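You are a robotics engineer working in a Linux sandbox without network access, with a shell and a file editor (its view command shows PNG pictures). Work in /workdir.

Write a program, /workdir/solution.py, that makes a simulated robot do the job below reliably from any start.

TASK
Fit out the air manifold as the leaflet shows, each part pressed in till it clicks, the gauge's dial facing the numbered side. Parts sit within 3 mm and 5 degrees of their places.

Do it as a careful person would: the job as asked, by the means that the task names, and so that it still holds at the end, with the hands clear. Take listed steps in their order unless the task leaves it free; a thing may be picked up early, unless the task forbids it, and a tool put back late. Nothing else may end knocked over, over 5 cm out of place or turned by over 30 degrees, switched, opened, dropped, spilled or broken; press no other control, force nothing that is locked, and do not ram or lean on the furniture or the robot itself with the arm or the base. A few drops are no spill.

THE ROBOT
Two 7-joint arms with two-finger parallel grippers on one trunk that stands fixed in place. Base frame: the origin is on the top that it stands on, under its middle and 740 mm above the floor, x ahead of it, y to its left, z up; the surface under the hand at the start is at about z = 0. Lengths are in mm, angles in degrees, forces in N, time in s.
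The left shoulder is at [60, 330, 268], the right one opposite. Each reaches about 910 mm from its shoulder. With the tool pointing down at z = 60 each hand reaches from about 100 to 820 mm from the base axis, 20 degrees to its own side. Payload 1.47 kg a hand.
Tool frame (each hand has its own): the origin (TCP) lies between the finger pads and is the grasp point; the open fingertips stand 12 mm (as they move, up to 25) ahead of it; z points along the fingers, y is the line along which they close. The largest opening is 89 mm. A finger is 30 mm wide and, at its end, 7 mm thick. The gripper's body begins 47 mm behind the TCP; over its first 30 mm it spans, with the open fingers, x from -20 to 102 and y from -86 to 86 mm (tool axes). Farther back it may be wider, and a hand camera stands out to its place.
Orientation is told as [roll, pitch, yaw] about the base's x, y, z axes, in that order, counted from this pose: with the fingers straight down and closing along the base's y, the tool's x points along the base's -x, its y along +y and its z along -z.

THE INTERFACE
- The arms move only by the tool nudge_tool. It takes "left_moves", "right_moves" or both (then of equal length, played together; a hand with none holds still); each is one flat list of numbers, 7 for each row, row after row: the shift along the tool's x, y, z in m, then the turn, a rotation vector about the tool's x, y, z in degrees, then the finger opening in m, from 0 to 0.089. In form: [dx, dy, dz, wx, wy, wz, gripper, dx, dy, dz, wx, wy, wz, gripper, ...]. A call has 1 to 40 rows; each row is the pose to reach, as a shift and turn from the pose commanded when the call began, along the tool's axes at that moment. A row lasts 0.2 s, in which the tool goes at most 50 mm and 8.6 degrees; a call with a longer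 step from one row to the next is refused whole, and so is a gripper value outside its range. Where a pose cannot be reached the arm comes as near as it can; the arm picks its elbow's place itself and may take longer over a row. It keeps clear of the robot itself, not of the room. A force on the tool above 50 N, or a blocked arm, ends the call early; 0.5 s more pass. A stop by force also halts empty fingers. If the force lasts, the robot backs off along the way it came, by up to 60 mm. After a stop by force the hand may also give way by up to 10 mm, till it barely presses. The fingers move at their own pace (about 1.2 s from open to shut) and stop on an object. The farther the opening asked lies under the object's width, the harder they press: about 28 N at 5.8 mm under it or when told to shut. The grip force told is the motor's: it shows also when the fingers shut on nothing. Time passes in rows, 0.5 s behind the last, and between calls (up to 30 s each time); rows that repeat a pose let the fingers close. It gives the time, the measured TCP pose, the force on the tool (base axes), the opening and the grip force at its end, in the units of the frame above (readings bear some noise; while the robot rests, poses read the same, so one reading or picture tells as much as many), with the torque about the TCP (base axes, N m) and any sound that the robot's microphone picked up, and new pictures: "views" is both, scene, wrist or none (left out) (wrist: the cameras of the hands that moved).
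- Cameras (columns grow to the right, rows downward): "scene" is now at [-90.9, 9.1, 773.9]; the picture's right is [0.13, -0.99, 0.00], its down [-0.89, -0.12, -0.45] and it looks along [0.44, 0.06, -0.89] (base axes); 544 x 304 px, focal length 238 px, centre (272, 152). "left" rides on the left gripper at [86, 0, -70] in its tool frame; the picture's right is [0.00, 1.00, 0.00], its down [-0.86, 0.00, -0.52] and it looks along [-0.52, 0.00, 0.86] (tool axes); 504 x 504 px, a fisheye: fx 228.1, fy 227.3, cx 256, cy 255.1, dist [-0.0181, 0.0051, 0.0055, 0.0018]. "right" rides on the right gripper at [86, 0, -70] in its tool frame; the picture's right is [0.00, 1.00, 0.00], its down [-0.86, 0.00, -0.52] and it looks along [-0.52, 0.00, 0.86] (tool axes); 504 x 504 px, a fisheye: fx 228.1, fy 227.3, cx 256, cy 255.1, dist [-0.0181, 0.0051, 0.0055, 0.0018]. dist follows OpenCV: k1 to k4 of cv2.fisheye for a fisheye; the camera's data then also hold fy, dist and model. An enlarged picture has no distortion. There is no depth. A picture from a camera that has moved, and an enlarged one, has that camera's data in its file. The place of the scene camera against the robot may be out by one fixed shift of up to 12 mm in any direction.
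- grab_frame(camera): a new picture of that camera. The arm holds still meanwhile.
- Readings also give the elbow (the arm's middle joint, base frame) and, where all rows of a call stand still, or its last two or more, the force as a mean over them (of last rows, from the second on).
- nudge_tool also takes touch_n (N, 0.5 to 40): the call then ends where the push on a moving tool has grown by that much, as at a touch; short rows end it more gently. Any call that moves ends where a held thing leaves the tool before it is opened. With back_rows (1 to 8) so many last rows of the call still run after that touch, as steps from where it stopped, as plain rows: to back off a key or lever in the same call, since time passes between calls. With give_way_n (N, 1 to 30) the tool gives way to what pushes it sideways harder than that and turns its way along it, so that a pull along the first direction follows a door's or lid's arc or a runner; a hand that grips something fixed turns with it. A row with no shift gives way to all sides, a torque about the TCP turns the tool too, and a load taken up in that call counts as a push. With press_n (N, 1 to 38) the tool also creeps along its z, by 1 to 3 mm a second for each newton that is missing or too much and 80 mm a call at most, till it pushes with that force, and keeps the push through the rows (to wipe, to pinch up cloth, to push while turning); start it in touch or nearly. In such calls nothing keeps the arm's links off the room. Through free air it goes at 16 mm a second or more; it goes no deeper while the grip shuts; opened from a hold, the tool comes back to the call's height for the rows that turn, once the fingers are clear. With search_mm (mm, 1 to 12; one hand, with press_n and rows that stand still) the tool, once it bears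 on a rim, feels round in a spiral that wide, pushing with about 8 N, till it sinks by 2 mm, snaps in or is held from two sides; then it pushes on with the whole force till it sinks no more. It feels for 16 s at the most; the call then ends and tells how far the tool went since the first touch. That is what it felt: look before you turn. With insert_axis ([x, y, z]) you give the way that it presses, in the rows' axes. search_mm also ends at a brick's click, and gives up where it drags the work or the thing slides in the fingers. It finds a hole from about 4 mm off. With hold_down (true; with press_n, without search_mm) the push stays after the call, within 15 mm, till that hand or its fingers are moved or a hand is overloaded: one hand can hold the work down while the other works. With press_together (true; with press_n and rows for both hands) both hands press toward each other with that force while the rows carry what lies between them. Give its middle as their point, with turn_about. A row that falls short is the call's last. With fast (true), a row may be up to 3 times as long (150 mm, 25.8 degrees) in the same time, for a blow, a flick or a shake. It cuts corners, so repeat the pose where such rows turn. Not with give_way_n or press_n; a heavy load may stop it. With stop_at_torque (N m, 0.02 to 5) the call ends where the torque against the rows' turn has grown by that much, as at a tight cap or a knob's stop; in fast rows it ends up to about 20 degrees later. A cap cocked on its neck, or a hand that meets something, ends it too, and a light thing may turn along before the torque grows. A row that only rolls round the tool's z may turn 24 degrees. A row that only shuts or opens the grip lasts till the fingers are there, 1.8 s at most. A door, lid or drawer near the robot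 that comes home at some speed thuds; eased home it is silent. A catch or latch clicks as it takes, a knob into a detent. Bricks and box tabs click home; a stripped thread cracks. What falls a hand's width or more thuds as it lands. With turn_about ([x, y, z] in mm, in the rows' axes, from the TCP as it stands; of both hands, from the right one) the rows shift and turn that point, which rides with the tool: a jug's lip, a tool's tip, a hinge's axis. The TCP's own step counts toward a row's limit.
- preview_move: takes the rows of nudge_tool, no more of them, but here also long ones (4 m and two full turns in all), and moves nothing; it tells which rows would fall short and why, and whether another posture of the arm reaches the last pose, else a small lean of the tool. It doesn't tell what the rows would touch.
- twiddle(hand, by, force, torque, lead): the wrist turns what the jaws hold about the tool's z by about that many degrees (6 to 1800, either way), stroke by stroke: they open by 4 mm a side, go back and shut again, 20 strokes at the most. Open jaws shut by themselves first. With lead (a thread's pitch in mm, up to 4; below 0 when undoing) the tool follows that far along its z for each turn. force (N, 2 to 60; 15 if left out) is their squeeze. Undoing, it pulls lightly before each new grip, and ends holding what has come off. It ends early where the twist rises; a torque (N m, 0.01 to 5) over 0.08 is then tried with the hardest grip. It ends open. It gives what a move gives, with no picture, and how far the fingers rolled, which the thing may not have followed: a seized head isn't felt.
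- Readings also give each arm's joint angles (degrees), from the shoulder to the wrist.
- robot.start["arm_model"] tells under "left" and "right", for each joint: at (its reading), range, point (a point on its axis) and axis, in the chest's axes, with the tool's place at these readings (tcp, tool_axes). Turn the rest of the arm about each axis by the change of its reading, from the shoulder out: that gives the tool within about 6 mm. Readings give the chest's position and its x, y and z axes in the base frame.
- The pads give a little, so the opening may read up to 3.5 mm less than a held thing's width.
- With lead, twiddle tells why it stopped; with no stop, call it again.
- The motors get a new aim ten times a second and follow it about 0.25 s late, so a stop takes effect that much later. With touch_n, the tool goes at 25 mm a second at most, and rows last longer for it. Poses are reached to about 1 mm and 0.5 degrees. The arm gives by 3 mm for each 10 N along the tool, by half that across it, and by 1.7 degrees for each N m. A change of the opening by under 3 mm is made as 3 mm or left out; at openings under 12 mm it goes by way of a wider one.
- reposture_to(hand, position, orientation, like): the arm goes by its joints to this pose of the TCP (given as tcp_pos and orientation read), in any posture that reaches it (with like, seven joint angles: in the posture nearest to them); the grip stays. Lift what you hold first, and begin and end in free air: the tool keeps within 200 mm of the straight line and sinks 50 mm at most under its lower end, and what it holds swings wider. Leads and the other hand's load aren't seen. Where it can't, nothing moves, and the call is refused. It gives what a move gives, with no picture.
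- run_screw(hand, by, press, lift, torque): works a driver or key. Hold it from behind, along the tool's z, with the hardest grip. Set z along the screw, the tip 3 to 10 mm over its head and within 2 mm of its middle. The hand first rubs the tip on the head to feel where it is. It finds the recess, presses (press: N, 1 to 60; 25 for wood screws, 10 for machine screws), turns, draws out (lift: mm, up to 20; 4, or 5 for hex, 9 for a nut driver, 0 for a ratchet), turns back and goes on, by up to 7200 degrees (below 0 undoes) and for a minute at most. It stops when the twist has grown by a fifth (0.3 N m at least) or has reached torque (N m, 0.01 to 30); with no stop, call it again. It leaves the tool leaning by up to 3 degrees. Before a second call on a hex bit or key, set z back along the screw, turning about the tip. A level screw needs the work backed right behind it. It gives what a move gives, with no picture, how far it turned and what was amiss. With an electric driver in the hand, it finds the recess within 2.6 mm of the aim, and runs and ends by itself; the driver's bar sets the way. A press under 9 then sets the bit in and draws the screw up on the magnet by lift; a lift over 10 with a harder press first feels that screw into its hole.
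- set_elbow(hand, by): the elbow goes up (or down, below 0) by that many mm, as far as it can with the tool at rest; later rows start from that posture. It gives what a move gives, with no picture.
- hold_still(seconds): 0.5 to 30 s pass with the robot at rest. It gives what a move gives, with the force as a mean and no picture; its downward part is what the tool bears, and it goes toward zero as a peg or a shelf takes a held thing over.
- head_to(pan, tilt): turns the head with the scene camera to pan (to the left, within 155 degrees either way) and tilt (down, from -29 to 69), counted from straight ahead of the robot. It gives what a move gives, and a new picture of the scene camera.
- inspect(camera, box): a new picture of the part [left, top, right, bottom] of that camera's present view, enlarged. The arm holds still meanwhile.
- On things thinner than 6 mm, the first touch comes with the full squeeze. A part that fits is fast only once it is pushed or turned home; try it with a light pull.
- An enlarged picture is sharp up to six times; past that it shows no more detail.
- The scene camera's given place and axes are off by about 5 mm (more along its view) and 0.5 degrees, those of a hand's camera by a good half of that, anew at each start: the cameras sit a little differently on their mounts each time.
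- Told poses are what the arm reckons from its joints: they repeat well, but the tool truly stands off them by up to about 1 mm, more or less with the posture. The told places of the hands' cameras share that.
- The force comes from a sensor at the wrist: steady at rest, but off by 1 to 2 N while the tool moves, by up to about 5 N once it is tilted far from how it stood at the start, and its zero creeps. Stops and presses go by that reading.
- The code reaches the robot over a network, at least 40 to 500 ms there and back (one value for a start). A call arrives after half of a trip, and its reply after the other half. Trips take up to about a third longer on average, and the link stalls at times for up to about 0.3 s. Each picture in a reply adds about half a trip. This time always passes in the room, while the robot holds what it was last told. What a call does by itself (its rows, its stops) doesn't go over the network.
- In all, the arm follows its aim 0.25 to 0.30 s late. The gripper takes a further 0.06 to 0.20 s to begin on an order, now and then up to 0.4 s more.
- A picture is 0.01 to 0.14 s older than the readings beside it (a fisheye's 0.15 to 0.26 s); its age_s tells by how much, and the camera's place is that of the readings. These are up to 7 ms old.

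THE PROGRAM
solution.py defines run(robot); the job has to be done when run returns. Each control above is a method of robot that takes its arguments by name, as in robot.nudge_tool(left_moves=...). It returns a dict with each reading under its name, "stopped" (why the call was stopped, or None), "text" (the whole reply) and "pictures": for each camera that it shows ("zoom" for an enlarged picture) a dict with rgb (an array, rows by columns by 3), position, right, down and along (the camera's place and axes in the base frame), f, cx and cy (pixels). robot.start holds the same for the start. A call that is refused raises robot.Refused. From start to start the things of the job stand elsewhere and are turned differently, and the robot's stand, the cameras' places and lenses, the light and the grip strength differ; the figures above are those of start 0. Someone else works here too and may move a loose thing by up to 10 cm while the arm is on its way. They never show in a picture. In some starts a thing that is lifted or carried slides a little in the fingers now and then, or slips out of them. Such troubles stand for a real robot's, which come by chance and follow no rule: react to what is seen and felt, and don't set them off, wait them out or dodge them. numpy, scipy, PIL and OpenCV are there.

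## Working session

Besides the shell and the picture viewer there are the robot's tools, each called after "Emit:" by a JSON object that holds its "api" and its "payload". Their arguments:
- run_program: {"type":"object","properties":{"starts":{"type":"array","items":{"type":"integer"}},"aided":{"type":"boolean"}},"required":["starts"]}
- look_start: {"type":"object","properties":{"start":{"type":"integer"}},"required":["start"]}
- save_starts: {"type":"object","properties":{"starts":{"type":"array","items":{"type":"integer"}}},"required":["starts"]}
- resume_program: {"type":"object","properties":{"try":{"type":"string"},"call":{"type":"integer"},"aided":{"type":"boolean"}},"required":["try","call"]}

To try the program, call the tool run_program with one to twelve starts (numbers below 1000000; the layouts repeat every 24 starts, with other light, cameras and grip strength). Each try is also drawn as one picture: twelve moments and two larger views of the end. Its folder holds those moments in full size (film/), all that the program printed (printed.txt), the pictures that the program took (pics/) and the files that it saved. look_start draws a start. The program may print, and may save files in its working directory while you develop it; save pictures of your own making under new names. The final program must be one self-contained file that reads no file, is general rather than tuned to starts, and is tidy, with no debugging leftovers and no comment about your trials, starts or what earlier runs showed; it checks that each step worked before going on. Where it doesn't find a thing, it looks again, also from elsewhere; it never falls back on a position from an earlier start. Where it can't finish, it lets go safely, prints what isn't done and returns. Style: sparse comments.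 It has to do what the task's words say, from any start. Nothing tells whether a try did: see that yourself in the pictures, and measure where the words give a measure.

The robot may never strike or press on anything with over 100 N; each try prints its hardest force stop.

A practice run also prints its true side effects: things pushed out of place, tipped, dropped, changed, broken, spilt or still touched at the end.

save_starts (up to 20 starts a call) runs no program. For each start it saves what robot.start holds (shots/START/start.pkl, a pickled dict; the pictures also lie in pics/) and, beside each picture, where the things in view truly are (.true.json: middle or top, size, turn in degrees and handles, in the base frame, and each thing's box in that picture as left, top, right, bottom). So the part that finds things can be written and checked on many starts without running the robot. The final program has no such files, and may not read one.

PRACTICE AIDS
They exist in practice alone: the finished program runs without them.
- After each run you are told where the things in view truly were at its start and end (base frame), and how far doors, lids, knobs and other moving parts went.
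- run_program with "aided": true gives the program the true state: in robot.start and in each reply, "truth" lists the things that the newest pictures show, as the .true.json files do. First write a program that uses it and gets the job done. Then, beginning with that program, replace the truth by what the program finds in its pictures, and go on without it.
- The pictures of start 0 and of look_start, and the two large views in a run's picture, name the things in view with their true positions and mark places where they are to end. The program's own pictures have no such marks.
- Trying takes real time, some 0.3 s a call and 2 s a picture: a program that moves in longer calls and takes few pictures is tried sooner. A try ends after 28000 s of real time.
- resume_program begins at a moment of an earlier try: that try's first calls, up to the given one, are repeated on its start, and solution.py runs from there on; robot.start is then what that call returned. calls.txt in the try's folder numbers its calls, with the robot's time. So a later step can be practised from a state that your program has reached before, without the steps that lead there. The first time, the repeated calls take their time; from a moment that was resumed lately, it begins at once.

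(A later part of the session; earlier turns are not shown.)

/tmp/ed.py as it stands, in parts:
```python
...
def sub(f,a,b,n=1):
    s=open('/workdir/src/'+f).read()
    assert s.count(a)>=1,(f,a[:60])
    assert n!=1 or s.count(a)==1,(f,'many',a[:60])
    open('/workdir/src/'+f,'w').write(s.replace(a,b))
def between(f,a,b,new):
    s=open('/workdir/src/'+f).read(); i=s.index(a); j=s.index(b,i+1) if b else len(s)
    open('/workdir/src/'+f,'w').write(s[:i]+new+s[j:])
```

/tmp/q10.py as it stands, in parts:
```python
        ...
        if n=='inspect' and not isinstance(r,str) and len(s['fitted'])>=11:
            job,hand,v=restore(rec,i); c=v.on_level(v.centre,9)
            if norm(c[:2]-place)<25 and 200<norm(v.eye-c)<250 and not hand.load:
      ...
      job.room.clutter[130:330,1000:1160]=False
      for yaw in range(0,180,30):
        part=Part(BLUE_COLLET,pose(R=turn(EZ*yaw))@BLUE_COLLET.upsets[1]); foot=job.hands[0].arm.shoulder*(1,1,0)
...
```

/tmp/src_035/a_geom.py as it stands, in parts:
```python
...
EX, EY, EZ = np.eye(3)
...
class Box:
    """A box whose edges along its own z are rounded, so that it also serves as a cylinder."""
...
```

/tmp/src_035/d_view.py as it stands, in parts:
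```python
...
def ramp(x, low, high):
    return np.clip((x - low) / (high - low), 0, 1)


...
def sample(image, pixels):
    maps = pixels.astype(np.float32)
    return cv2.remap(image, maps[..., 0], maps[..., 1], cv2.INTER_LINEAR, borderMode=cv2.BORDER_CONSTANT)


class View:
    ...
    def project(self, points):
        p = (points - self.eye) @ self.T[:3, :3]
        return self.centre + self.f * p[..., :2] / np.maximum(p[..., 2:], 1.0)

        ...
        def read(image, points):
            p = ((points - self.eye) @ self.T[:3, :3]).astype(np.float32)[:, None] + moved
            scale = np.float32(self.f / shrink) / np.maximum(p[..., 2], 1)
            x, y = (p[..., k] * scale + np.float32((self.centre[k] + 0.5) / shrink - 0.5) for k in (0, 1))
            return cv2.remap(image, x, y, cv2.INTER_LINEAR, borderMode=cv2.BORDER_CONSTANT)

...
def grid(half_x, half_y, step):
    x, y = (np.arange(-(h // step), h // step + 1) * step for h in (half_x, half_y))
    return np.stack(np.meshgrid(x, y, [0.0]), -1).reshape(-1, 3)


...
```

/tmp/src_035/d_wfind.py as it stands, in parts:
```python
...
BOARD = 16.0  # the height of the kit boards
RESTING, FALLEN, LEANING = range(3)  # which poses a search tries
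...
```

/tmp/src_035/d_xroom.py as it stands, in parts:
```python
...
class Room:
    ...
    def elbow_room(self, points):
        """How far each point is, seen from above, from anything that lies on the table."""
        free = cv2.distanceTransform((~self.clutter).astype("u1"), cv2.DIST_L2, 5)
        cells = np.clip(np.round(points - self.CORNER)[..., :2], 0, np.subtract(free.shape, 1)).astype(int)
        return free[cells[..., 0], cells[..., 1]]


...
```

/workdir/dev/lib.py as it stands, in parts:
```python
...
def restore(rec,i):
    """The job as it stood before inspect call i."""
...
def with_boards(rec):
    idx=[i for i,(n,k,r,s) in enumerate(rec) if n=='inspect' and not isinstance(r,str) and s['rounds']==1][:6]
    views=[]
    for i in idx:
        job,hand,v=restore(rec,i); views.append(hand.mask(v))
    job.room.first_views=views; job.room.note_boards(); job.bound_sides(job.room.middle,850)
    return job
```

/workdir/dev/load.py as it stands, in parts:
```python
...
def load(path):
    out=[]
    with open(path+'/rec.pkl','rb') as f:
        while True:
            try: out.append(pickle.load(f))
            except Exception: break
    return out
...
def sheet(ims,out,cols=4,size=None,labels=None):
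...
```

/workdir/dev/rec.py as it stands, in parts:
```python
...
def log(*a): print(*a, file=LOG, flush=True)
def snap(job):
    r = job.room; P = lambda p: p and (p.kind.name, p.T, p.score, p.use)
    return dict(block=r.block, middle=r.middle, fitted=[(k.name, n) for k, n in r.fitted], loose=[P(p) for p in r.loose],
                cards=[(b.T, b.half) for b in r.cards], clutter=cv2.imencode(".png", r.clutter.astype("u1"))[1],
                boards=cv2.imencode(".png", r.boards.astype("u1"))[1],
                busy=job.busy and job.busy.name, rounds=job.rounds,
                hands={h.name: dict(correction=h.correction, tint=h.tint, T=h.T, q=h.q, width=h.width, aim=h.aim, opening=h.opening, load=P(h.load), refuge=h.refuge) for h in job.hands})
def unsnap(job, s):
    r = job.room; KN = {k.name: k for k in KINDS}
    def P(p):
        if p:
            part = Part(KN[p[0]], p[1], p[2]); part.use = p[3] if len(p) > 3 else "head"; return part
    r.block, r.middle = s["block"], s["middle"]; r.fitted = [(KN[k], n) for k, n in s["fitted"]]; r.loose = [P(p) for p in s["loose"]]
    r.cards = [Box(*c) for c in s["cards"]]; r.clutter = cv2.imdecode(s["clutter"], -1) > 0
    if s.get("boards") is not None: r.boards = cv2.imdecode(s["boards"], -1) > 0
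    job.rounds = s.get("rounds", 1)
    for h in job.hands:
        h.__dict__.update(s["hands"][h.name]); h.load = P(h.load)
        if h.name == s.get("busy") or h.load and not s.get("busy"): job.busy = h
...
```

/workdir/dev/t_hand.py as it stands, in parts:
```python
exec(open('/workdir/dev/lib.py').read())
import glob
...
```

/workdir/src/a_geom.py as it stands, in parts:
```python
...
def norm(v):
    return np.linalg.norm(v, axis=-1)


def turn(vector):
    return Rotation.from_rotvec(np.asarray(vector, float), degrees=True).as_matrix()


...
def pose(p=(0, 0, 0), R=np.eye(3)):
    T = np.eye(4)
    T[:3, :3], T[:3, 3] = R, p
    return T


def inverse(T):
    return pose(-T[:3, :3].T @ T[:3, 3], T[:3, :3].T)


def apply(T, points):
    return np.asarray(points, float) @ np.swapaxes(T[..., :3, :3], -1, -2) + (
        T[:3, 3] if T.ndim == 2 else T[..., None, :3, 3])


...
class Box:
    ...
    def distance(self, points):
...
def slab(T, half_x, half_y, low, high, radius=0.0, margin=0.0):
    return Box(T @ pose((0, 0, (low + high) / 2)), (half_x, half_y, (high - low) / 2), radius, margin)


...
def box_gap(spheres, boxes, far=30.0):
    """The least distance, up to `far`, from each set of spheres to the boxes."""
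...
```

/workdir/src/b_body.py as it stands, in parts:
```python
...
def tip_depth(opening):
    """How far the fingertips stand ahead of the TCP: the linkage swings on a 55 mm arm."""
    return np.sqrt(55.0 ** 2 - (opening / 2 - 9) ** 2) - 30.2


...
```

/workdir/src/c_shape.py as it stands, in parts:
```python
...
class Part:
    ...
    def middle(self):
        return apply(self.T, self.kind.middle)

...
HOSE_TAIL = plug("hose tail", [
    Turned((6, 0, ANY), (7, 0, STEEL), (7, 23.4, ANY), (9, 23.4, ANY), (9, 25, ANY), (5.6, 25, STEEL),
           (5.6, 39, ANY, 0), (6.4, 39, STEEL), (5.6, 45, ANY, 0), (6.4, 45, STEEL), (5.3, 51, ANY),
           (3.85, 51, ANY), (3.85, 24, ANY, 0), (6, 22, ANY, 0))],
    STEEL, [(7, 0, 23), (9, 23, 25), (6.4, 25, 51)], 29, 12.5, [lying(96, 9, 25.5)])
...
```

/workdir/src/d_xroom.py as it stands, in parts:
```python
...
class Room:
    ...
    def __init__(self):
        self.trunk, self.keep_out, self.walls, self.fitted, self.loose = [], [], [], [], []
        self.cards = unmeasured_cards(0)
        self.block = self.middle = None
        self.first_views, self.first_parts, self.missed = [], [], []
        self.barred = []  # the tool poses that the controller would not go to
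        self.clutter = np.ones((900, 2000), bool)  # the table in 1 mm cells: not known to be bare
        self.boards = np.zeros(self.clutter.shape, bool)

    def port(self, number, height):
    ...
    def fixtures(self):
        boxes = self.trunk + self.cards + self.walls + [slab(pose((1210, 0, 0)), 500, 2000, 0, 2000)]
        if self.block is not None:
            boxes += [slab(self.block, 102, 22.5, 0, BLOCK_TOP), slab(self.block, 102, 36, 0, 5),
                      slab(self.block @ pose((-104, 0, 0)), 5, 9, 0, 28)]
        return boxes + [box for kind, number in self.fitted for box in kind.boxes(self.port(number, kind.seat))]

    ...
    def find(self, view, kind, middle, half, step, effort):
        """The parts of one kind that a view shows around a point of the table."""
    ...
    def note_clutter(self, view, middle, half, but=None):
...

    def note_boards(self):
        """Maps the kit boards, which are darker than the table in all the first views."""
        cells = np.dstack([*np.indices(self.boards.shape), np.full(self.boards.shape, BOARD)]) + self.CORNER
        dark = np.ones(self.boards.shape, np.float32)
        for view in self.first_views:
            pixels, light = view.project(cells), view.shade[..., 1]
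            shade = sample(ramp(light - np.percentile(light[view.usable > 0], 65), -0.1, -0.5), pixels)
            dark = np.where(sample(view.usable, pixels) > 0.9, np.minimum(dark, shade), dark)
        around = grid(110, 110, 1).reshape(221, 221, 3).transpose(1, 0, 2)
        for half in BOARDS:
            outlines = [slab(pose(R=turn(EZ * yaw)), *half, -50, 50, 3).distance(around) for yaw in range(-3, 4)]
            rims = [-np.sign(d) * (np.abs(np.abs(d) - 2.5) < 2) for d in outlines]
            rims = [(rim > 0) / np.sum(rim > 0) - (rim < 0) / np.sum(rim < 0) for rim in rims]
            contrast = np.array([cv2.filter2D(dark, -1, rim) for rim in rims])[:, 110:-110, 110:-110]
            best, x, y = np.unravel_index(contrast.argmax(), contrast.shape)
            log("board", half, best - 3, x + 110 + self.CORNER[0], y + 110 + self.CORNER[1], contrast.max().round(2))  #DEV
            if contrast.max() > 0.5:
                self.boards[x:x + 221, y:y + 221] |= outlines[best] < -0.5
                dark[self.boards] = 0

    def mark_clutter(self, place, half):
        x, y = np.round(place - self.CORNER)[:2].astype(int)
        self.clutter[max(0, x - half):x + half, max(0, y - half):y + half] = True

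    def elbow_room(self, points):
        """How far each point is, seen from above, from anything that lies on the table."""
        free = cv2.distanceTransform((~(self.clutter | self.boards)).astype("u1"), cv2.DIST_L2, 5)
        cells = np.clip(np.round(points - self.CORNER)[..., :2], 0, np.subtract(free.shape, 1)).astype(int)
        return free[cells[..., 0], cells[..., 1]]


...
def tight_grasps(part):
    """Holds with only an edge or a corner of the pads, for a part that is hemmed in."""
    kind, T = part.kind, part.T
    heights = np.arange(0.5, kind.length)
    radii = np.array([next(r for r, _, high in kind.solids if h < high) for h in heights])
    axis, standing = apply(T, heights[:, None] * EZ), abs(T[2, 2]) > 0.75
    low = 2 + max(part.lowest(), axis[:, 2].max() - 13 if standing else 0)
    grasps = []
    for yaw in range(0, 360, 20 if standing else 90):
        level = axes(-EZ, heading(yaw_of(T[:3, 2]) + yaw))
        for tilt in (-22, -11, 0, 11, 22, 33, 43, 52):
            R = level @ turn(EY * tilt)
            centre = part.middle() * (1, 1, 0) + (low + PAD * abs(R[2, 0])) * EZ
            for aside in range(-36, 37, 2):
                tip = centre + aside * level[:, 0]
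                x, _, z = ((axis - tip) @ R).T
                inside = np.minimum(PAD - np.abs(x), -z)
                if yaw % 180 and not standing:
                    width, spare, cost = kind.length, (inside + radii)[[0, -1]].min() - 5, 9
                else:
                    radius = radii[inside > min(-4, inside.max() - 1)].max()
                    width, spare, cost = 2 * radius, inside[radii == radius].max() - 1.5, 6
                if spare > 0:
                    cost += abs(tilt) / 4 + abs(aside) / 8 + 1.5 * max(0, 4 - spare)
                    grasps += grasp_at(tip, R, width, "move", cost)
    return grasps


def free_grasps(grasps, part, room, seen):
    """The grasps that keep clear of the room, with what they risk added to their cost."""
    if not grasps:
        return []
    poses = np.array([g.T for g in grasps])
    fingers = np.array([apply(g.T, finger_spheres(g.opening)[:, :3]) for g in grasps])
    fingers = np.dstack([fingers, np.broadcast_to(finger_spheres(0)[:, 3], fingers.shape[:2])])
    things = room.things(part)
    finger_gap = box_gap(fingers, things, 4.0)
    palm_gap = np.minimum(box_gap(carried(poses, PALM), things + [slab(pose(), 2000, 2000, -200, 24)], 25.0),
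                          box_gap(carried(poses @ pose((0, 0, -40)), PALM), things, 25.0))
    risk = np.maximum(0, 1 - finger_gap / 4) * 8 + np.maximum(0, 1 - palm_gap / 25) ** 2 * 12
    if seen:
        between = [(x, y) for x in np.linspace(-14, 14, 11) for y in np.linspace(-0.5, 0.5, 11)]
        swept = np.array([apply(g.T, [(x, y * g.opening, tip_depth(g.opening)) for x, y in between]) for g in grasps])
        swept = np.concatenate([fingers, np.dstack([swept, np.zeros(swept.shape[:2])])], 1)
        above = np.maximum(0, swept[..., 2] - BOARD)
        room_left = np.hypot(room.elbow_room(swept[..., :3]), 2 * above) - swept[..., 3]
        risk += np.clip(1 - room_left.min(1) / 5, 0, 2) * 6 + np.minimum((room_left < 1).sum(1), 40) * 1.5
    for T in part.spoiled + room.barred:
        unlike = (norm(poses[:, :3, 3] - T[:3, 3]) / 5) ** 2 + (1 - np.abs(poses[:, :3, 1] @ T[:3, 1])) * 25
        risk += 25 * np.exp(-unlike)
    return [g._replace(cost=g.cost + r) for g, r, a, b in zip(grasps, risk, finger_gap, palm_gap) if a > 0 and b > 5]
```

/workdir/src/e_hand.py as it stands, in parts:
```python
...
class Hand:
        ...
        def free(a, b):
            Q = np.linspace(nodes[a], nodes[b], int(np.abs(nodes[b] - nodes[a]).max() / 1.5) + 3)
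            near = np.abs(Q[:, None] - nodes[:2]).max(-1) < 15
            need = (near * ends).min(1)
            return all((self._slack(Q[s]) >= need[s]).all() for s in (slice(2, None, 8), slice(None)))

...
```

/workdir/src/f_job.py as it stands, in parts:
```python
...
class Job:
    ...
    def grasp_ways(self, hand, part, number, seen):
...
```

```bash
cd /workdir; sed -i 's/c=v.on_level(v.centre,9)/c=v.on_level(np.array(v.rgb.shape[1::-1])\/2,9)/' /tmp/q10.py; python3 /tmp/q10.py
```

```text
board (95, 65) 0 293.0 -129.0 0.89
board (95, 65) 0 293.0 279.0 0.72
board (26, 90) 0 224.0 74.0 0.88
036_start17 643 [151.99 294.73   8.58] 0.6168696785843963
left 62 t 0.9 1.1 best own 28.7
    44.2 34.8 move 10.0 20.0 mid in tool [ 6.3 -0.  10.9] axis [0.73 0.   0.68] z [-0.02  0.68 -0.73]
    44.2 35.1 move 10.0 20.0 mid in tool [ 7.7  0.  12.2] axis [0.73 0.   0.68] z [-0.02  0.68 -0.73]
    44.7 35.1 move 10.0 20.0 mid in tool [ 4.8 -0.   9.5] axis [0.73 0.   0.68] z [-0.02  0.68 -0.73]
    44.9 28.7 move 49 59.0 mid in tool [-3.7  0.   1.5] axis [ 0.  1. -0.] z [-0.68 -0.02 -0.73]
right 62 t 0.9 1.0 best own 28.7
    34.5 28.7 move 49 59.0 mid in tool [-3.7  0.   1.5] axis [ 0.  1. -0.] z [-0.68 -0.02 -0.73]
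    36.1 30.2 move 49 54.0 mid in tool [-3.7  0.   1.5] axis [ 0.  1. -0.] z [-0.68 -0.02 -0.73]
    40.8 34.8 move 10.0 20.0 mid in tool [ 6.3 -0.  10.9] axis [0.73 0.   0.68] z [-0.02  0.68 -0.73]
    40.8 35.1 move 10.0 20.0 mid in tool [ 7.7  0.  12.2] axis [0.73 0.   0.68] z [-0.02  0.68 -0.73]
board (95, 65) 0 293.0 -29.0 0.81
board (95, 65) 0 293.0 380.0 0.76
board (26, 90) -1 229.0 156.0 0.84
036_start15 752 [307.35  46.56   8.89] 0.3099903189642193
left 202 t 1.0 1.4 best own 32.3
    33.0 32.3 move 51 61.0 mid in tool [-9.   0.  -2.5] axis [-0.   -0.99  0.11] z [ 0.  0. -1.]
    34.5 32.3 move 51 61.0 mid in tool [ 9.  -0.  -2.5] axis [-0.    0.99  0.11] z [ 0.  0. -1.]
    39.3 37.8 move 51 61.0 mid in tool [-11.   -0.   -6.2] axis [-0.02 -0.99  0.11] z [-0.02  0.19 -0.98]
    39.4 38.0 move 51 61.0 mid in tool [-12.5   0.   -6.4] axis [-0.04 -0.99  0.1 ] z [-0.04  0.37 -0.93]
right 202 t 0.9 1.3 best own 32.3
    33.9 32.3 move 51 61.0 mid in tool [-9.   0.  -2.5] axis [-0.   -0.99  0.11] z [ 0.  0. -1.]
    34.5 32.3 move 51 61.0 mid in tool [ 9.  -0.  -2.5] axis [-0.    0.99  0.11] z [ 0.  0. -1.]
    40.2 38.0 move 51 61.0 mid in tool [-12.5   0.   -6.4] axis [-0.04 -0.99  0.1 ] z [-0.04  0.37 -0.93]
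    40.2 37.8 move 51 61.0 mid in tool [-11.   -0.   -6.2] axis [-0.02 -0.99  0.11] z [-0.02  0.19 -0.98]
collet 0 [102.92 268.56  11.35]
left 8 t 0.5 0.5 best own 38.2
    56.1 38.2 move 17 27.0 mid in tool [-16.2  -0.    2.5] axis [-0.05 -0.99 -0.11] z [ 0.    0.37 -0.93]
    57.6 39.7 move 17 22.0 mid in tool [-16.2  -0.    2.5] axis [-0.05 -0.99 -0.11] z [ 0.    0.37 -0.93]
    58.2 39.8 move 17 27.0 mid in tool [-14.4  -0.    1.8] axis [-0.05 -0.99 -0.11] z [ 0.    0.37 -0.93]
    58.5 40.2 move 17 22.0 mid in tool [-14.4  -0.    1.8] axis [-0.05 -0.99 -0.11] z [ 0.    0.37 -0.93]
right 8 t 0.5 0.5 best own 38.2
    45.4 38.2 move 17 27.0 mid in tool [-16.2  -0.    2.5] axis [-0.05 -0.99 -0.11] z [ 0.    0.37 -0.93]
    45.4 38.6 move 17 27.0 mid in tool [-18.1  -0.    3.3] axis [-0.05 -0.99 -0.11] z [ 0.    0.37 -0.93]
    46.9 39.7 move 17 22.0 mid in tool [-16.2  -0.    2.5] axis [-0.05 -0.99 -0.11] z [ 0.    0.37 -0.93]
    46.9 40.1 move 17 22.0 mid in tool [-18.1  -0.    3.3] axis [-0.05 -0.99 -0.11] z [ 0.    0.37 -0.93]
collet 30 [102.92 268.56  11.35]
left 15 t 0.5 0.6 best own 35.3
    53.1 35.3 move 17 27.0 mid in tool [-10.7   0.    0.3] axis [-0.05 -0.99 -0.11] z [-0.19  0.32 -0.93]
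    53.4 35.5 move 17 27.0 mid in tool [-8.8  0.  -0.5] axis [-0.05 -0.99 -0.11] z [-0.19  0.32 -0.93]
    53.4 35.8 move 17 27.0 mid in tool [-12.5   0.    1. ] axis [-0.05 -0.99 -0.11] z [-0.19  0.32 -0.93]
    53.9 36.4 move 17 27.0 mid in tool [-14.4   0.    1.8] axis [-0.05 -0.99 -0.11] z [-0.19  0.32 -0.93]
right 15 t 0.5 0.6 best own 35.3
    41.9 35.8 move 17 27.0 mid in tool [-12.5   0.    1. ] axis [-0.05 -0.99 -0.11] z [-0.19  0.32 -0.93]
    42.0 36.4 move 17 27.0 mid in tool [-14.4   0.    1.8] axis [-0.05 -0.99 -0.11] z [-0.19  0.32 -0.93]
    42.0 35.3 move 17 27.0 mid in tool [-10.7   0.    0.3] axis [-0.05 -0.99 -0.11] z [-0.19  0.32 -0.93]
    42.2 37.0 move 17 27.0 mid in tool [-16.2   0.    2.5] axis [-0.05 -0.99 -0.11] z [-0.19  0.32 -0.93]
collet 60 [102.92 268.56  11.35]
left 6 t 0.5 0.5 best own 41.2
    58.7 41.2 move 17 27.0 mid in tool [-18.1   0.    3.3] axis [-0.05 -0.99 -0.11] z [-0.32  0.19 -0.93]
    60.2 42.7 move 17 22.0 mid in tool [-18.1   0.    3.3] axis [-0.05 -0.99 -0.11] z [-0.32  0.19 -0.93]
    62.8 44.2 move 17 27.0 mid in tool [-16.2   0.    2.5] axis [-0.05 -0.99 -0.11] z [-0.32  0.19 -0.93]
    62.9 44.3 move 17 22.0 mid in tool [-16.2   0.    2.5] axis [-0.05 -0.99 -0.11] z [-0.32  0.19 -0.93]
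right 6 t 0.5 0.5 best own 41.2
    45.8 41.2 move 17 27.0 mid in tool [-18.1   0.    3.3] axis [-0.05 -0.99 -0.11] z [-0.32  0.19 -0.93]
    47.3 42.7 move 17 22.0 mid in tool [-18.1   0.    3.3] axis [-0.05 -0.99 -0.11] z [-0.32  0.19 -0.93]
    49.3 44.2 move 17 27.0 mid in tool [-16.2   0.    2.5] axis [-0.05 -0.99 -0.11] z [-0.32  0.19 -0.93]
    49.4 44.3 move 17 22.0 mid in tool [-16.2   0.    2.5] axis [-0.05 -0.99 -0.11] z [-0.32  0.19 -0.93]
collet 90 [102.92 268.56  11.35]
left 0 t 0.4 0.4 best own 99
right 0 t 0.4 0.4 best own 99
collet 120 [102.92 268.56  11.35]
left 2 t 0.5 0.5 best own 46.1
    64.0 46.1 move 23.5 33.5 mid in tool [-5.1 -0.  -2. ] axis [-0.97 -0.    0.26] z [-0.19  0.32 -0.93]
    66.4 48.5 move 23.5 28.5 mid in tool [-5.1 -0.  -2. ] axis [-0.97 -0.    0.26] z [-0.19  0.32 -0.93]
right 2 t 0.5 0.5 best own 46.1
    54.6 46.1 move 23.5 33.5 mid in tool [-5.1 -0.  -2. ] axis [-0.97 -0.    0.26] z [-0.19  0.32 -0.93]
    57.0 48.5 move 23.5 28.5 mid in tool [-5.1 -0.  -2. ] axis [-0.97 -0.    0.26] z [-0.19  0.32 -0.93]
collet 150 [102.92 268.56  11.35]
left 0 t 0.5 0.5 best own 99
right 0 t 0.4 0.4 best own 99
```

```bash
cd /workdir; cat > /tmp/q11.py <<'EOF'
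exec(open('/workdir/dev/lib.py').read())
rec=load('runs/036_start15'); job=with_boards(rec); job,hand,v=restore(rec,752)
part=job.room.find(v,HOSE_TAIL,np.array([307,45,9.]),30,1.2,RESTING)[0]
job.room.loose=[p for p in job.room.loose if norm(p.middle()-part.middle())>15]+[part]
job.room.note_clutter(v,part.middle(),55,part)
grasps,ways=job.grasp_ways(hand,part,4,True); grasps.sort(key=lambda g:g.cost)
c=part.middle().round(); S=7
X,Y=np.mgrid[50:-50:-1/S,50:-50:-1/S]; ims=[]
def px(p): return tuple(np.round((50-(p-c)[[1,0]])*S).astype(int))
for z in (16,5):
    P=np.dstack([X+c[0],Y+c[1],0*X+z]); im=sample(v.rgb,v.project(P)); cells=np.round(P-Room.CORNER).astype(int)
    if z==5: im[job.room.clutter[cells[...,0],cells[...,1]],0]=255
    B=job.room.boards[cells[...,0],cells[...,1]].astype('u1'); cv2.drawContours(im,cv2.findContours(B,0,2)[0],-1,(0,255,0),1)
    for g,col in ((grasps[0],(255,255,0)),([g for g in grasps if abs((inverse(g.T)@part.T)[0,3])>11.5 and g.T[2,2]<-0.999][0],(0,255,255))):
        print(g.cost,g.opening,apply(inverse(g.T),part.middle()))
        for s in (1,-1):
            q=[px(apply(g.T,(x,s*(g.opening/2+dy),tip_depth(g.opening)))) for x,dy in ((-15,0),(15,0),(15,7),(-15,7))]
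            cv2.polylines(im,[np.array(q)],True,col,1)
    for b in job.room.fixtures()[-15:]:
        if b.half[0]>100 and b.half[0]<110: cv2.polylines(im,[np.array([px(apply(b.T,(sx*b.half[0],sy*b.half[1],0))) for sx,sy in ((1,1),(1,-1),(-1,-1),(-1,1))])],True,(255,0,255),1)
    ims.append(im)
sheet(ims,'/tmp/b.png',2)
EOF
python3 /tmp/q11.py
```

```text
board (95, 65) 0 293.0 -29.0 0.81
board (95, 65) 0 293.0 380.0 0.76
board (26, 90) -1 229.0 156.0 0.84
32.27000002861023 61.0 [ 9.    0.   19.77]
41.68798160278031 61.0 [12.    0.   15.37]
32.27000002861023 61.0 [ 9.    0.   19.77]
41.68798160278031 61.0 [12.    0.   15.37]
```

View /tmp/b.png

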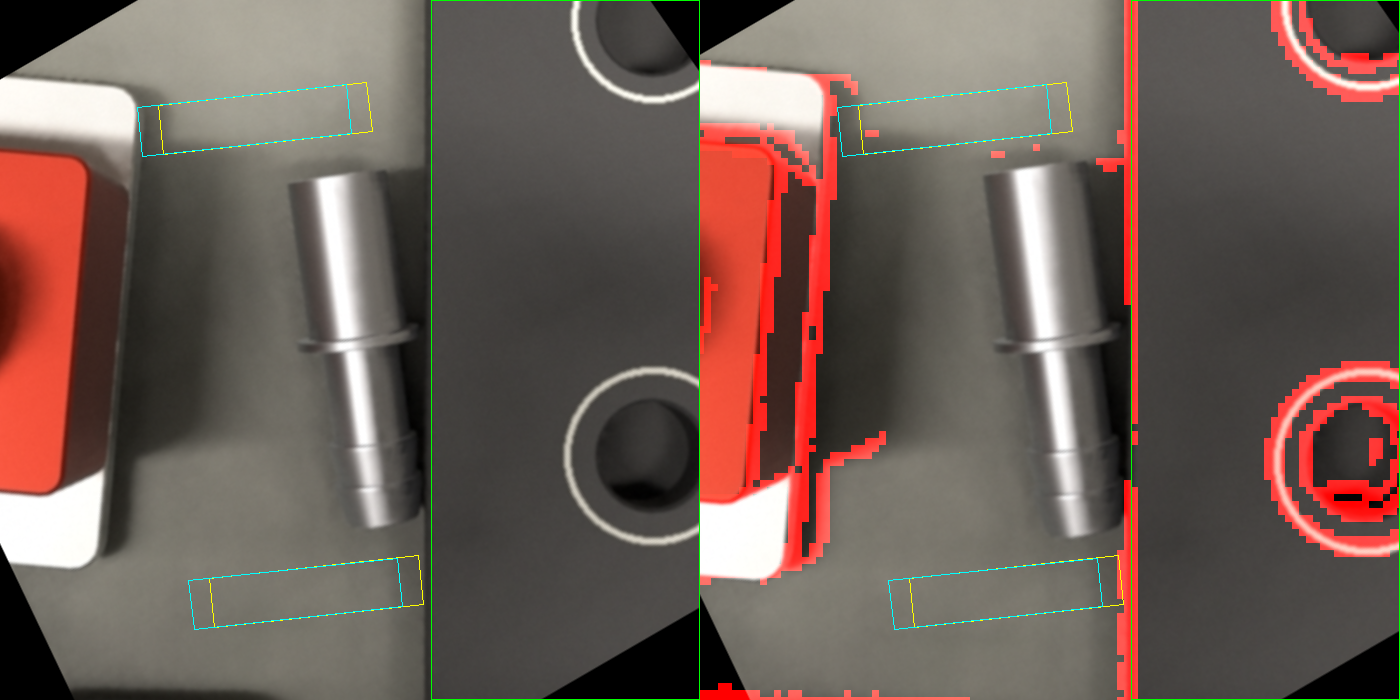

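```bash
cd /workdir; cat > /tmp/e6.py <<'EOF'
exec(open('/workdir/dev/ed.py').read())
between('d_xroom.py','    def note_boards(self):','    def mark_clutter(', '''    def note_boards(self):
        """Finds the kit boards, which are darker than the table in all the first views."""
        cells = np.dstack([*np.indices(self.clutter.shape), np.full(self.clutter.shape, BOARD)]) + self.CORNER
        dark = np.ones(self.clutter.shape, np.float32)
        for view in self.first_views:
            pixels, light = view.project(cells), view.shade[..., 1]
            shade = sample(ramp(light - np.percentile(light[view.usable > 0], 65), -0.1, -0.5), pixels)
            dark = np.where(sample(view.usable, pixels) > 0.9, np.minimum(dark, shade), dark)
        around = grid(110, 110, 1).reshape(221, 221, 3).transpose(1, 0, 2)
        turns = [turn(EZ * yaw) for yaw in range(-3, 4)]
        for half in BOARDS:
            outside = [slab(pose(R=R), *half, -50, 50, 3).distance(around) for R in turns]
            rims = [[np.abs(side * d - 2.5) < 2 for side in (-1, 1)] for d in outside]
            contrast = np.array([cv2.filter2D(dark, -1, inner / inner.sum() - outer / outer.sum())
                                 for inner, outer in rims])
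            best, x, y = np.unravel_index(contrast.argmax(), contrast.shape)
            log("board", half, best - 3, self.CORNER + (x, y, 0), contrast.max().round(2))  #DEV
            if contrast.max() > 0.5:
                self.boards.append(slab(pose(self.CORNER + (x, y, 0), turns[best]), *half, -50, BOARD, 3))
                dark[self.boards[-1].distance(cells - BOARD * EZ) < 0] = 0

''')
sub('d_xroom.py','''        self.boards = np.zeros(self.clutter.shape, bool)
''','')
sub('d_xroom.py','self.trunk, self.keep_out, self.walls, self.fitted, self.loose = [], [], [], [], []','self.trunk, self.keep_out, self.walls, self.boards, self.fitted, self.loose = [], [], [], [], [], []')
sub('d_xroom.py','cv2.distanceTransform((~(self.clutter | self.boards)).astype("u1"), cv2.DIST_L2, 5)','cv2.distanceTransform((~self.clutter).astype("u1"), cv2.DIST_L2, 5)')
sub('d_xroom.py','''        return free[cells[..., 0], cells[..., 1]]
''','''        boards = [np.maximum(board.distance(points * (1, 1, 0)), 0) for board in self.boards]
        return np.min(boards + [free[cells[..., 0], cells[..., 1]]], 0)
''')
sub('d_xroom.py','''    if seen:
        between''','''    risk += np.minimum(2.5 - box_gap(fingers, room.boards, 2.5), 6) * 4
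    if seen:
        between''')
sub('d_xroom.py','''                    width, spare, cost = kind.length, (inside + radii)[[0, -1]].min() - 5, 9''','''                    width, spare, cost = kind.length, (inside + radii)[[0, -1]].min() - 5, 7''')
EOF
python3 /tmp/e6.py
python3 - <<'EOF'
s=open('/workdir/dev/rec.py').read()
s=s.replace('''boards=cv2.imencode(".png", r.boards.astype("u1"))[1],''','''boards=[(b.T, b.half, b.radius) for b in r.boards],''').replace('''    if s.get("boards") is not None: r.boards = cv2.imdecode(s["boards"], -1) > 0
''','''    r.boards = [Box(*b) for b in s.get("boards", [])]
''')
open('/workdir/dev/rec.py','w').write(s)
s=open('/workdir/dev/lib.py').read()
s=s.replace("    for h in job.hands:\n        h.__dict__","    if 'boards' in s: r.boards=[Box(*b) for b in s['boards']]\n    for h in job.hands:\n        h.__dict__")
open('/workdir/dev/lib.py','w').write(s)
EOF
sed -i 's/for yaw in range(0,180,30)/for yaw in (90,150)/' /tmp/q10.py; python3 /tmp/q10.py
```

```text
board (95, 65) 0 [ 293. -129.    0.] 0.89
board (95, 65) 0 [293. 279.   0.] 0.72
board (26, 90) 0 [224.  74.   0.] 0.88
036_start17 643 [151.99 294.73   8.58] 0.6168696785843963
left 62 t 1.0 1.1 best own 28.7
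    44.2 34.8 move 10.0 20.0 mid in tool [ 6.3 -0.  10.9] axis [0.73 0.   0.68] z [-0.02  0.68 -0.73]
    44.2 35.1 move 10.0 20.0 mid in tool [ 7.7  0.  12.2] axis [0.73 0.   0.68] z [-0.02  0.68 -0.73]
    44.7 35.1 move 10.0 20.0 mid in tool [ 4.8 -0.   9.5] axis [0.73 0.   0.68] z [-0.02  0.68 -0.73]
    44.9 28.7 move 49 59.0 mid in tool [-3.7  0.   1.5] axis [ 0.  1. -0.] z [-0.68 -0.02 -0.73]
right 62 t 0.9 1.0 best own 28.7
    34.5 28.7 move 49 59.0 mid in tool [-3.7  0.   1.5] axis [ 0.  1. -0.] z [-0.68 -0.02 -0.73]
    36.1 30.2 move 49 54.0 mid in tool [-3.7  0.   1.5] axis [ 0.  1. -0.] z [-0.68 -0.02 -0.73]
    38.9 35.1 move 49 59.0 mid in tool [-0.4 -0.  -0.9] axis [-0. -1. -0.] z [-0.37 -0.01 -0.93]
    39.0 35.5 move 49 59.0 mid in tool [-2.2 -0.  -0.1] axis [-0. -1. -0.] z [-0.37 -0.01 -0.93]
board (95, 65) 0 [293. -29.   0.] 0.81
board (95, 65) 0 [293. 380.   0.] 0.76
board (26, 90) -1 [229. 156.   0.] 0.84
036_start15 752 [307.35  46.56   8.89] 0.3099903189642193
left 202 t 1.0 1.4 best own 38.7
    39.4 38.7 move 51 61.0 mid in tool [-9.   0.  -2.5] axis [-0.   -0.99  0.11] z [ 0.  0. -1.]
    40.7 39.9 move 51 61.0 mid in tool [-12.   -0.   -6.9] axis [-0.   -0.99  0.11] z [ 0.  0. -1.]
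    40.9 38.7 move 51 61.0 mid in tool [ 9.  -0.  -2.5] axis [-0.    0.99  0.11] z [ 0.  0. -1.]
    41.2 40.3 move 51 61.0 mid in tool [-10.    0.   -6.9] axis [-0.   -0.99  0.11] z [ 0.  0. -1.]
right 202 t 0.9 1.2 best own 38.7
    40.3 38.7 move 51 61.0 mid in tool [-9.   0.  -2.5] axis [-0.   -0.99  0.11] z [ 0.  0. -1.]
    40.9 38.7 move 51 61.0 mid in tool [ 9.  -0.  -2.5] axis [-0.    0.99  0.11] z [ 0.  0. -1.]
    41.5 39.9 move 51 61.0 mid in tool [-12.   -0.   -6.9] axis [-0.   -0.99  0.11] z [ 0.  0. -1.]
    41.9 40.3 move 51 61.0 mid in tool [-10.    0.   -6.9] axis [-0.   -0.99  0.11] z [ 0.  0. -1.]
collet 90 [102.92 268.56  11.35]
left 0 t 0.4 0.4 best own 99
right 0 t 0.5 0.5 best own 99
collet 150 [102.92 268.56  11.35]
left 0 t 0.5 0.5 best own 99
right 0 t 0.5 0.5 best own 99
```

```bash
cd /workdir; python3 - <<'EOF'
exec(open('/workdir/dev/ed.py').read())
sub('d_xroom.py','risk += np.minimum(2.5 - box_gap(fingers, room.boards, 2.5), 6) * 4','risk += np.minimum(3.5 - box_gap(fingers, room.boards, 3.5), 7) * 3.5')
EOF
python3 /tmp/q10.py | sed -n 15,28p; python3 dev/final.py | grep -v "unused local"; cp -r src /tmp/src_037; dev/mk.sh; nproc; cat dev/mk.sh dev/sum.sh
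```

```text
board (95, 65) 0 [293. -29.   0.] 0.81
board (95, 65) 0 [293. 380.   0.] 0.76
board (26, 90) -1 [229. 156.   0.] 0.84
036_start15 752 [307.35  46.56   8.89] 0.3099903189642193
left 202 t 1.1 1.5 best own 39.7
    40.7 39.9 move 51 61.0 mid in tool [-12.   -0.   -6.9] axis [-0.   -0.99  0.11] z [ 0.  0. -1.]
    41.9 39.7 move 51 61.0 mid in tool [12.   0.  -6.9] axis [-0.    0.99  0.11] z [ 0.  0. -1.]
    42.1 41.4 move 51 61.0 mid in tool [-9.   0.  -2.5] axis [-0.   -0.99  0.11] z [ 0.  0. -1.]
    43.6 41.4 move 51 61.0 mid in tool [ 9.  -0.  -2.5] axis [-0.    0.99  0.11] z [ 0.  0. -1.]
right 202 t 1.1 1.4 best own 39.7
    41.5 39.9 move 51 61.0 mid in tool [-12.   -0.   -6.9] axis [-0.   -0.99  0.11] z [ 0.  0. -1.]
    42.0 39.7 move 51 61.0 mid in tool [12.   0.  -6.9] axis [-0.    0.99  0.11] z [ 0.  0. -1.]
    43.0 41.4 move 51 61.0 mid in tool [-9.   0.  -2.5] axis [-0.   -0.99  0.11] z [ 0.  0. -1.]
    43.6 41.4 move 51 61.0 mid in tool [ 9.  -0.  -2.5] axis [-0.    0.99  0.11] z [ 0.  0. -1.]
unused globals {'run'}
stored only []
unused methods []
blank runs 0 lines 2174
2
#!/bin/bash
cd /workdir; (cat src/*.py dev/rec.py dev/main1.py; echo "ORDER=${1:-list(range(15))}") > solution.py; python3 -c "import ast;ast.parse(open('solution.py').read())"
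#!/bin/bash
for r in "$@"; do echo "### $r"; awk '/^==/{p=$2" "$3" "$4} /TROUBLE|LEANT|STOP|SOUND|Error|^end|excused/{print NR": ["p"] "$0}' /workdir/runs/$r/log.txt | sed 's/<run_path>.//; s/TROUBLE//' | cut -c1-125; done
```

Emit:
{"api": "run_program", "payload": {"starts": [39,41,36,37,38,40], "aided": true}}

```text
start 39: the program ran to its end; ended at 1477 s after 809 calls; force stops 0; side effects: none; picture: runs/038_start39/film.png
truly, at the start (base frame, mm): red manifold block middle [319.0, 184.0, 19.0], turned -95.0 degrees; large brass cartridge middle [410.0, 112.0, 12.0], turned 23.0 degrees; blue release collet middle [399.0, 286.0, 9.0], turned 179.0 degrees; large brass cartridge middle [334.0, 472.0, 12.0], turned -57.0 degrees; blue release collet middle [233.0, 256.0, 10.0], turned -104.0 degrees; small brass cartridge middle [68.0, 427.0, 12.0], turned -135.0 degrees; orange release collet middle [409.0, 197.0, 9.0], turned 146.0 degrees; large brass cartridge middle [409.0, 441.0, 12.0], turned 41.0 degrees; blue release collet middle [439.0, -114.0, 9.0], turned 86.0 degrees; small brass cartridge middle [147.0, 144.0, 12.0], turned 98.0 degrees; orange release collet middle [228.0, -141.0, 9.0], turned -168.0 degrees; push-in hose tail middle [154.0, 86.0, 9.0], turned -151.0 degrees; push-in hose tail middle [307.0, 45.0, 9.0], turned -109.0 degrees; yellow blanking stopper middle [117.0, -26.0, 10.0], turned -134.0 degrees; sintered bronze silencer middle [426.0, 368.0, 8.0], turned -170.0 degrees; black pressure gauge middle [430.0, 12.0, 10.0], turned -11.0 degrees
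truly, at the end (base frame, mm): red manifold block middle [319.0, 183.0, 19.0], turned -95.0 degrees; large brass cartridge middle [326.0, 260.0, 36.0], turned -27.0 degrees; blue release collet middle [322.0, 220.0, 47.0], turned 83.0 degrees; large brass cartridge middle [315.0, 140.0, 36.0], turned -59.0 degrees; blue release collet middle [315.0, 140.0, 47.0], turned -166.0 degrees; small brass cartridge middle [311.0, 101.0, 36.0], turned 100.0 degrees; orange release collet middle [311.0, 101.0, 47.0], turned -130.0 degrees; large brass cartridge middle [322.0, 220.0, 36.0], turned -55.0 degrees; blue release collet middle [326.0, 260.0, 47.0], turned 171.0 degrees; small brass cartridge middle [318.0, 180.0, 36.0], turned 8.0 degrees; orange release collet middle [318.0, 180.0, 47.0], turned -172.0 degrees; push-in hose tail middle [315.0, 140.0, 58.0], turned -173.0 degrees; push-in hose tail middle [326.0, 260.0, 58.0], turned 163.0 degrees; yellow blanking stopper middle [322.0, 220.0, 53.0], turned 175.0 degrees; sintered bronze silencer middle [311.0, 101.0, 57.0], turned 168.0 degrees; black pressure gauge middle [318.0, 180.0, 69.0], turned -95.0 degrees

start 41: the program ran to its end; ended at 1507 s after 787 calls; force stops 0; side effects: none; picture: runs/038_start41/film.png
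truly, at the start (base frame, mm): red manifold block middle [309.0, 75.0, 19.0], turned -92.0 degrees; large brass cartridge middle [120.0, 125.0, 12.0], turned -56.0 degrees; blue release collet middle [76.0, 44.0, 9.0], turned 36.0 degrees; large brass cartridge middle [137.0, 220.0, 12.0], turned -139.0 degrees; blue release collet middle [173.0, 94.0, 9.0], turned -137.0 degrees; small brass cartridge middle [428.0, 215.0, 12.0], turned -68.0 degrees; orange release collet middle [389.0, 35.0, 9.0], turned -119.0 degrees; large brass cartridge middle [427.0, 94.0, 12.0], turned -180.0 degrees; blue release collet middle [425.0, -35.0, 9.0], turned 94.0 degrees; small brass cartridge middle [396.0, 320.0, 12.0], turned -76.0 degrees; orange release collet middle [381.0, 104.0, 9.0], turned 73.0 degrees; push-in hose tail middle [138.0, 50.0, 9.0], turned 62.0 degrees; push-in hose tail middle [102.0, -211.0, 9.0], turned 46.0 degrees; yellow blanking stopper middle [417.0, -179.0, 10.0], turned -162.0 degrees; sintered bronze silencer middle [153.0, 295.0, 8.0], turned -178.0 degrees; black pressure gauge middle [140.0, -136.0, 10.0], turned 31.0 degrees
truly, at the end (base frame, mm): red manifold block middle [309.0, 75.0, 19.0], turned -92.0 degrees; large brass cartridge middle [311.0, 113.0, 36.0], turned -163.0 degrees; blue release collet middle [308.0, 33.0, 47.0], turned -25.0 degrees; blue release collet middle [312.0, 152.0, 47.0], turned 159.0 degrees; small brass cartridge middle [306.0, -7.0, 36.0], turned -139.0 degrees; orange release collet middle [306.0, -7.0, 47.0], turned -166.0 degrees; large brass cartridge middle [312.0, 152.0, 36.0], turned 118.0 degrees; blue release collet middle [311.0, 112.0, 47.0], turned 77.0 degrees; small brass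 cartridge middle [309.0, 73.0, 36.0], turned -123.0 degrees; orange release collet middle [309.0, 73.0, 47.0], turned 48.0 degrees; push-in hose tail middle [308.0, 33.0, 58.0], turned 145.0 degrees; yellow blanking stopper middle [311.0, 113.0, 53.0], turned -19.0 degrees; black pressure gauge middle [309.0, 73.0, 69.0], turned -92.0 degrees; knurled thumb nut middle [220.0, 477.0, 23.0], turned -129.0 degrees; heavy fork contact middle [232.0, -378.0, 24.0], turned -111.0 degrees; amber clear cover middle [226.0, -535.0, 32.0], turned -90.0 degrees

start 36: the program ran to its end; ended at 1221 s after 730 calls; force stops 0; side effects: none; picture: runs/038_start36/film.png
truly, at the start (base frame, mm): red manifold block middle [305.0, 89.0, 19.0], turned -92.0 degrees; large brass cartridge middle [230.0, 247.0, 18.0], turned -152.0 degrees; blue release collet middle [174.0, 0.0, 9.0], turned 21.0 degrees; large brass cartridge middle [99.0, 167.0, 12.0], turned -169.0 degrees; blue release collet middle [120.0, -58.0, 9.0], turned -78.0 degrees; small brass cartridge middle [445.0, 280.0, 12.0], turned -37.0 degrees; orange release collet middle [396.0, 85.0, 9.0], turned -115.0 degrees; large brass cartridge middle [123.0, 250.0, 12.0], turned 23.0 degrees; blue release collet middle [143.0, 88.0, 9.0], turned -100.0 degrees; small brass cartridge middle [422.0, 342.0, 12.0], turned -9.0 degrees; orange release collet middle [495.0, -244.0, 9.0], turned 103.0 degrees; push-in hose tail middle [281.0, -49.0, 9.0], turned -103.0 degrees; push-in hose tail middle [113.0, -116.0, 9.0], turned -63.0 degrees; yellow blanking stopper middle [151.0, 179.0, 10.0], turned -102.0 degrees; sintered bronze silencer middle [415.0, 35.0, 8.0], turned 75.0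 degrees; black pressure gauge middle [419.0, -46.0, 10.0], turned -173.0 degrees
truly, at the end (base frame, mm): red manifold block middle [305.0, 90.0, 19.0], turned -92.0 degrees; large brass cartridge middle [307.0, 167.0, 36.0], turned -169.0 degrees; blue release collet middle [306.0, 127.0, 47.0], turned 54.0 degrees; large brass cartridge middle [306.0, 127.0, 36.0], turned 113.0 degrees; blue release collet middle [304.0, 47.0, 47.0], turned -92.0 degrees; small brass cartridge middle [303.0, 8.0, 36.0], turned -86.0 degrees; orange release collet middle [305.0, 87.0, 47.0], turned 154.0 degrees; large brass cartridge middle [304.0, 47.0, 36.0], turned -9.0 degrees; blue release collet middle [307.0, 167.0, 47.0], turned 19.0 degrees; small brass cartridge middle [305.0, 87.0, 36.0], turned -54.0 degrees; orange release collet middle [303.0, 7.0, 47.0], turned 53.0 degrees; push-in hose tail middle [304.0, 47.0, 58.0], turned 145.0 degrees; push-in hose tail middle [307.0, 167.0, 58.0], turned 16.0 degrees; yellow blanking stopper middle [306.0, 127.0, 53.0], turned 178.0 degrees; sintered bronze silencer middle [303.0, 7.0, 57.0], turned 8.0 degrees; black pressure gauge middle [305.0, 87.0, 69.0], turned -91.0 degrees

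start 37: the program ran to its end; ended at 1613 s after 807 calls; force stops 0; side effects: none; picture: runs/038_start37/film.png
truly, at the start (base frame, mm): red manifold block middle [325.0, 178.0, 19.0], turned -90.0 degrees; large brass cartridge middle [422.0, 252.0, 12.0], turned -171.0 degrees; blue release collet middle [228.0, 65.0, 9.0], turned -13.0 degrees; large brass cartridge middle [103.0, 221.0, 12.0], turned 130.0 degrees; blue release collet middle [423.0, 194.0, 9.0], turned -124.0 degrees; small brass cartridge middle [450.0, 398.0, 12.0], turned 69.0 degrees; orange release collet middle [173.0, 281.0, 9.0], turned -130.0 degrees; large brass cartridge middle [413.0, 313.0, 12.0], turned -13.0 degrees; small brass cartridge middle [170.0, 455.0, 12.0], turned -97.0 degrees; orange release collet middle [335.0, -121.0, 9.0], turned -175.0 degrees; push-in hose tail middle [113.0, 151.0, 9.0], turned -46.0 degrees; push-in hose tail middle [227.0, -147.0, 9.0], turned -136.0 degrees; yellow blanking stopper middle [156.0, 169.0, 10.0], turned 173.0 degrees; sintered bronze silencer middle [410.0, 125.0, 8.0], turned 57.0 degrees; black pressure gauge middle [142.0, 66.0, 10.0], turned 132.0 degrees; air manifold leaflet middle [581.0, 98.0, 133.0], turned -97.0 degrees
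truly, at the end (base frame, mm): red manifold block middle [325.0, 178.0, 19.0], turned -90.0 degrees; large brass cartridge middle [325.0, 215.0, 36.0], turned 113.0 degrees; blue release collet middle [325.0, 215.0, 47.0], turned -28.0 degrees; large brass cartridge middle [325.0, 255.0, 36.0], turned -21.0 degrees; blue release collet middle [325.0, 135.0, 47.0], turned -140.0 degrees; small brass cartridge middle [325.0, 175.0, 36.0], turned 83.0 degrees; orange release collet middle [325.0, 175.0, 47.0], turned -83.0 degrees; large brass cartridge middle [325.0, 135.0, 36.0], turned -103.0 degrees; small brass cartridge middle [325.0, 95.0, 36.0], turned 9.0 degrees; orange release collet middle [325.0, 95.0, 47.0], turned 96.0 degrees; push-in hose tail middle [325.0, 135.0, 58.0], turned 86.0 degrees; yellow blanking stopper middle [325.0, 215.0, 53.0], turned -178.0 degrees; sintered bronze silencer middle [325.0, 95.0, 57.0], turned -90.0 degrees; black pressure gauge middle [325.0, 175.0, 69.0], turned -90.0 degrees; knurled thumb nut middle [220.0, 577.0, 23.0], turned -129.0 degrees; black plunger switch middle [220.0, 643.0, 23.0], turned -91.0 degrees

start 38: the program ran to its end; ended at 1745 s after 1051 calls; force stops 0; side effects: none; picture: runs/038_start38/film.png
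truly, at the start (base frame, mm): red manifold block middle [304.0, 86.0, 19.0], turned -89.0 degrees; large brass cartridge middle [132.0, 159.0, 12.0], turned 103.0 degrees; blue release collet middle [186.0, 81.0, 9.0], turned -87.0 degrees; large brass cartridge middle [156.0, 222.0, 12.0], turned 90.0 degrees; small brass cartridge middle [388.0, 178.0, 12.0], turned -158.0 degrees; large brass cartridge middle [242.0, 373.0, 12.0], turned -165.0 degrees; blue release collet middle [262.0, -230.0, 9.0], turned 178.0 degrees; small brass cartridge middle [228.0, 248.0, 18.0], turned 17.0 degrees; orange release collet middle [439.0, -116.0, 9.0], turned 92.0 degrees; push-in hose tail middle [124.0, 57.0, 9.0], turned 86.0 degrees; push-in hose tail middle [411.0, -26.0, 9.0], turned 148.0 degrees; yellow blanking stopper middle [452.0, 99.0, 10.0], turned -104.0 degrees; sintered bronze silencer middle [56.0, 237.0, 8.0], turned 112.0 degrees; black pressure gauge middle [129.0, -80.0, 10.0], turned -30.0 degrees; tall brass pillar middle [460.0, 477.0, 64.0], turned 21.0 degrees; tall brass pillar middle [400.0, 543.0, 64.0], turned 20.0 degrees
truly, at the end (base frame, mm): red manifold block middle [304.0, 84.0, 19.0], turned -89.0 degrees; large brass cartridge middle [303.0, 162.0, 36.0], turned 28.0 degrees; blue release collet middle [303.0, 162.0, 47.0], turned -174.0 degrees; large brass cartridge middle [303.0, 122.0, 36.0], turned 15.0 degrees; blue release collet middle [304.0, 42.0, 47.0], turned 155.0 degrees; small brass cartridge middle [304.0, 82.0, 36.0], turned 158.0 degrees; orange release collet middle [304.0, 82.0, 47.0], turned -175.0 degrees; large brass cartridge middle [304.0, 42.0, 36.0], turned 16.0 degrees; small brass cartridge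 middle [305.0, 2.0, 36.0], turned -87.0 degrees; orange release collet middle [305.0, 2.0, 47.0], turned 104.0 degrees; push-in hose tail middle [303.0, 162.0, 58.0], turned 169.0 degrees; yellow blanking stopper middle [303.0, 122.0, 53.0], turned 180.0 degrees; black pressure gauge middle [304.0, 82.0, 69.0], turned -89.0 degrees; amber clear cover middle [226.0, -535.0, 32.0], turned -90.0 degrees; black plunger switch middle [220.0, 543.0, 23.0], turned -91.0 degrees; knurled thumb nut middle [220.0, 477.0, 23.0], turned -129.0 degrees

start 40: the program ran to its end; ended at 1346 s after 812 calls; force stops 0; side effects: none; picture: runs/038_start40/film.png
truly, at the start (base frame, mm): red manifold block middle [314.0, 66.0, 19.0], turned -95.0 degrees; large brass cartridge middle [70.0, 64.0, 12.0], turned -144.0 degrees; blue release collet middle [225.0, 75.0, 16.0], turned 85.0 degrees; large brass cartridge middle [128.0, 132.0, 12.0], turned 83.0 degrees; blue release collet middle [219.0, -30.0, 9.0], turned 128.0 degrees; small brass cartridge middle [88.0, 243.0, 12.0], turned -72.0 degrees; orange release collet middle [251.0, -248.0, 9.0], turned -58.0 degrees; large brass cartridge middle [82.0, 198.0, 12.0], turned -92.0 degrees; blue release collet middle [113.0, -154.0, 9.0], turned -45.0 degrees; small brass cartridge middle [152.0, 180.0, 12.0], turned -93.0 degrees; orange release collet middle [313.0, -223.0, 9.0], turned 129.0 degrees; push-in hose tail middle [147.0, -57.0, 9.0], turned 153.0 degrees; push-in hose tail middle [132.0, 71.0, 9.0], turned 132.0 degrees; yellow blanking stopper middle [431.0, 14.0, 10.0], turned 75.0 degrees; sintered bronze silencer middle [272.0, 202.0, 8.0], turned -92.0 degrees; black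 pressure gauge middle [428.0, 126.0, 10.0], turned -34.0 degrees
truly, at the end (base frame, mm): red manifold block middle [312.0, 66.0, 19.0], turned -96.0 degrees; large brass cartridge middle [317.0, 103.0, 36.0], turned 135.0 degrees; blue release collet middle [317.0, 103.0, 47.0], turned 125.0 degrees; large brass cartridge middle [308.0, 23.0, 36.0], turned 15.0 degrees; blue release collet middle [321.0, 143.0, 47.0], turned -73.0 degrees; small brass cartridge middle [312.0, 63.0, 36.0], turned 27.0 degrees; orange release collet middle [312.0, 63.0, 47.0], turned -31.0 degrees; large brass cartridge middle [321.0, 143.0, 36.0], turned 141.0 degrees; blue release collet middle [308.0, 23.0, 47.0], turned 9.0 degrees; small brass cartridge middle [303.0, -16.0, 36.0], turned -145.0 degrees; orange release collet middle [303.0, -16.0, 47.0], turned 124.0 degrees; push-in hose tail middle [321.0, 143.0, 58.0], turned 162.0 degrees; push-in hose tail middle [308.0, 23.0, 58.0], turned 164.0 degrees; yellow blanking stopper middle [317.0, 103.0, 53.0], turned 173.0 degrees; sintered bronze silencer middle [303.0, -16.0, 57.0], turned 173.0 degrees; black pressure gauge middle [312.0, 63.0, 69.0], turned -96.0 degrees
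```

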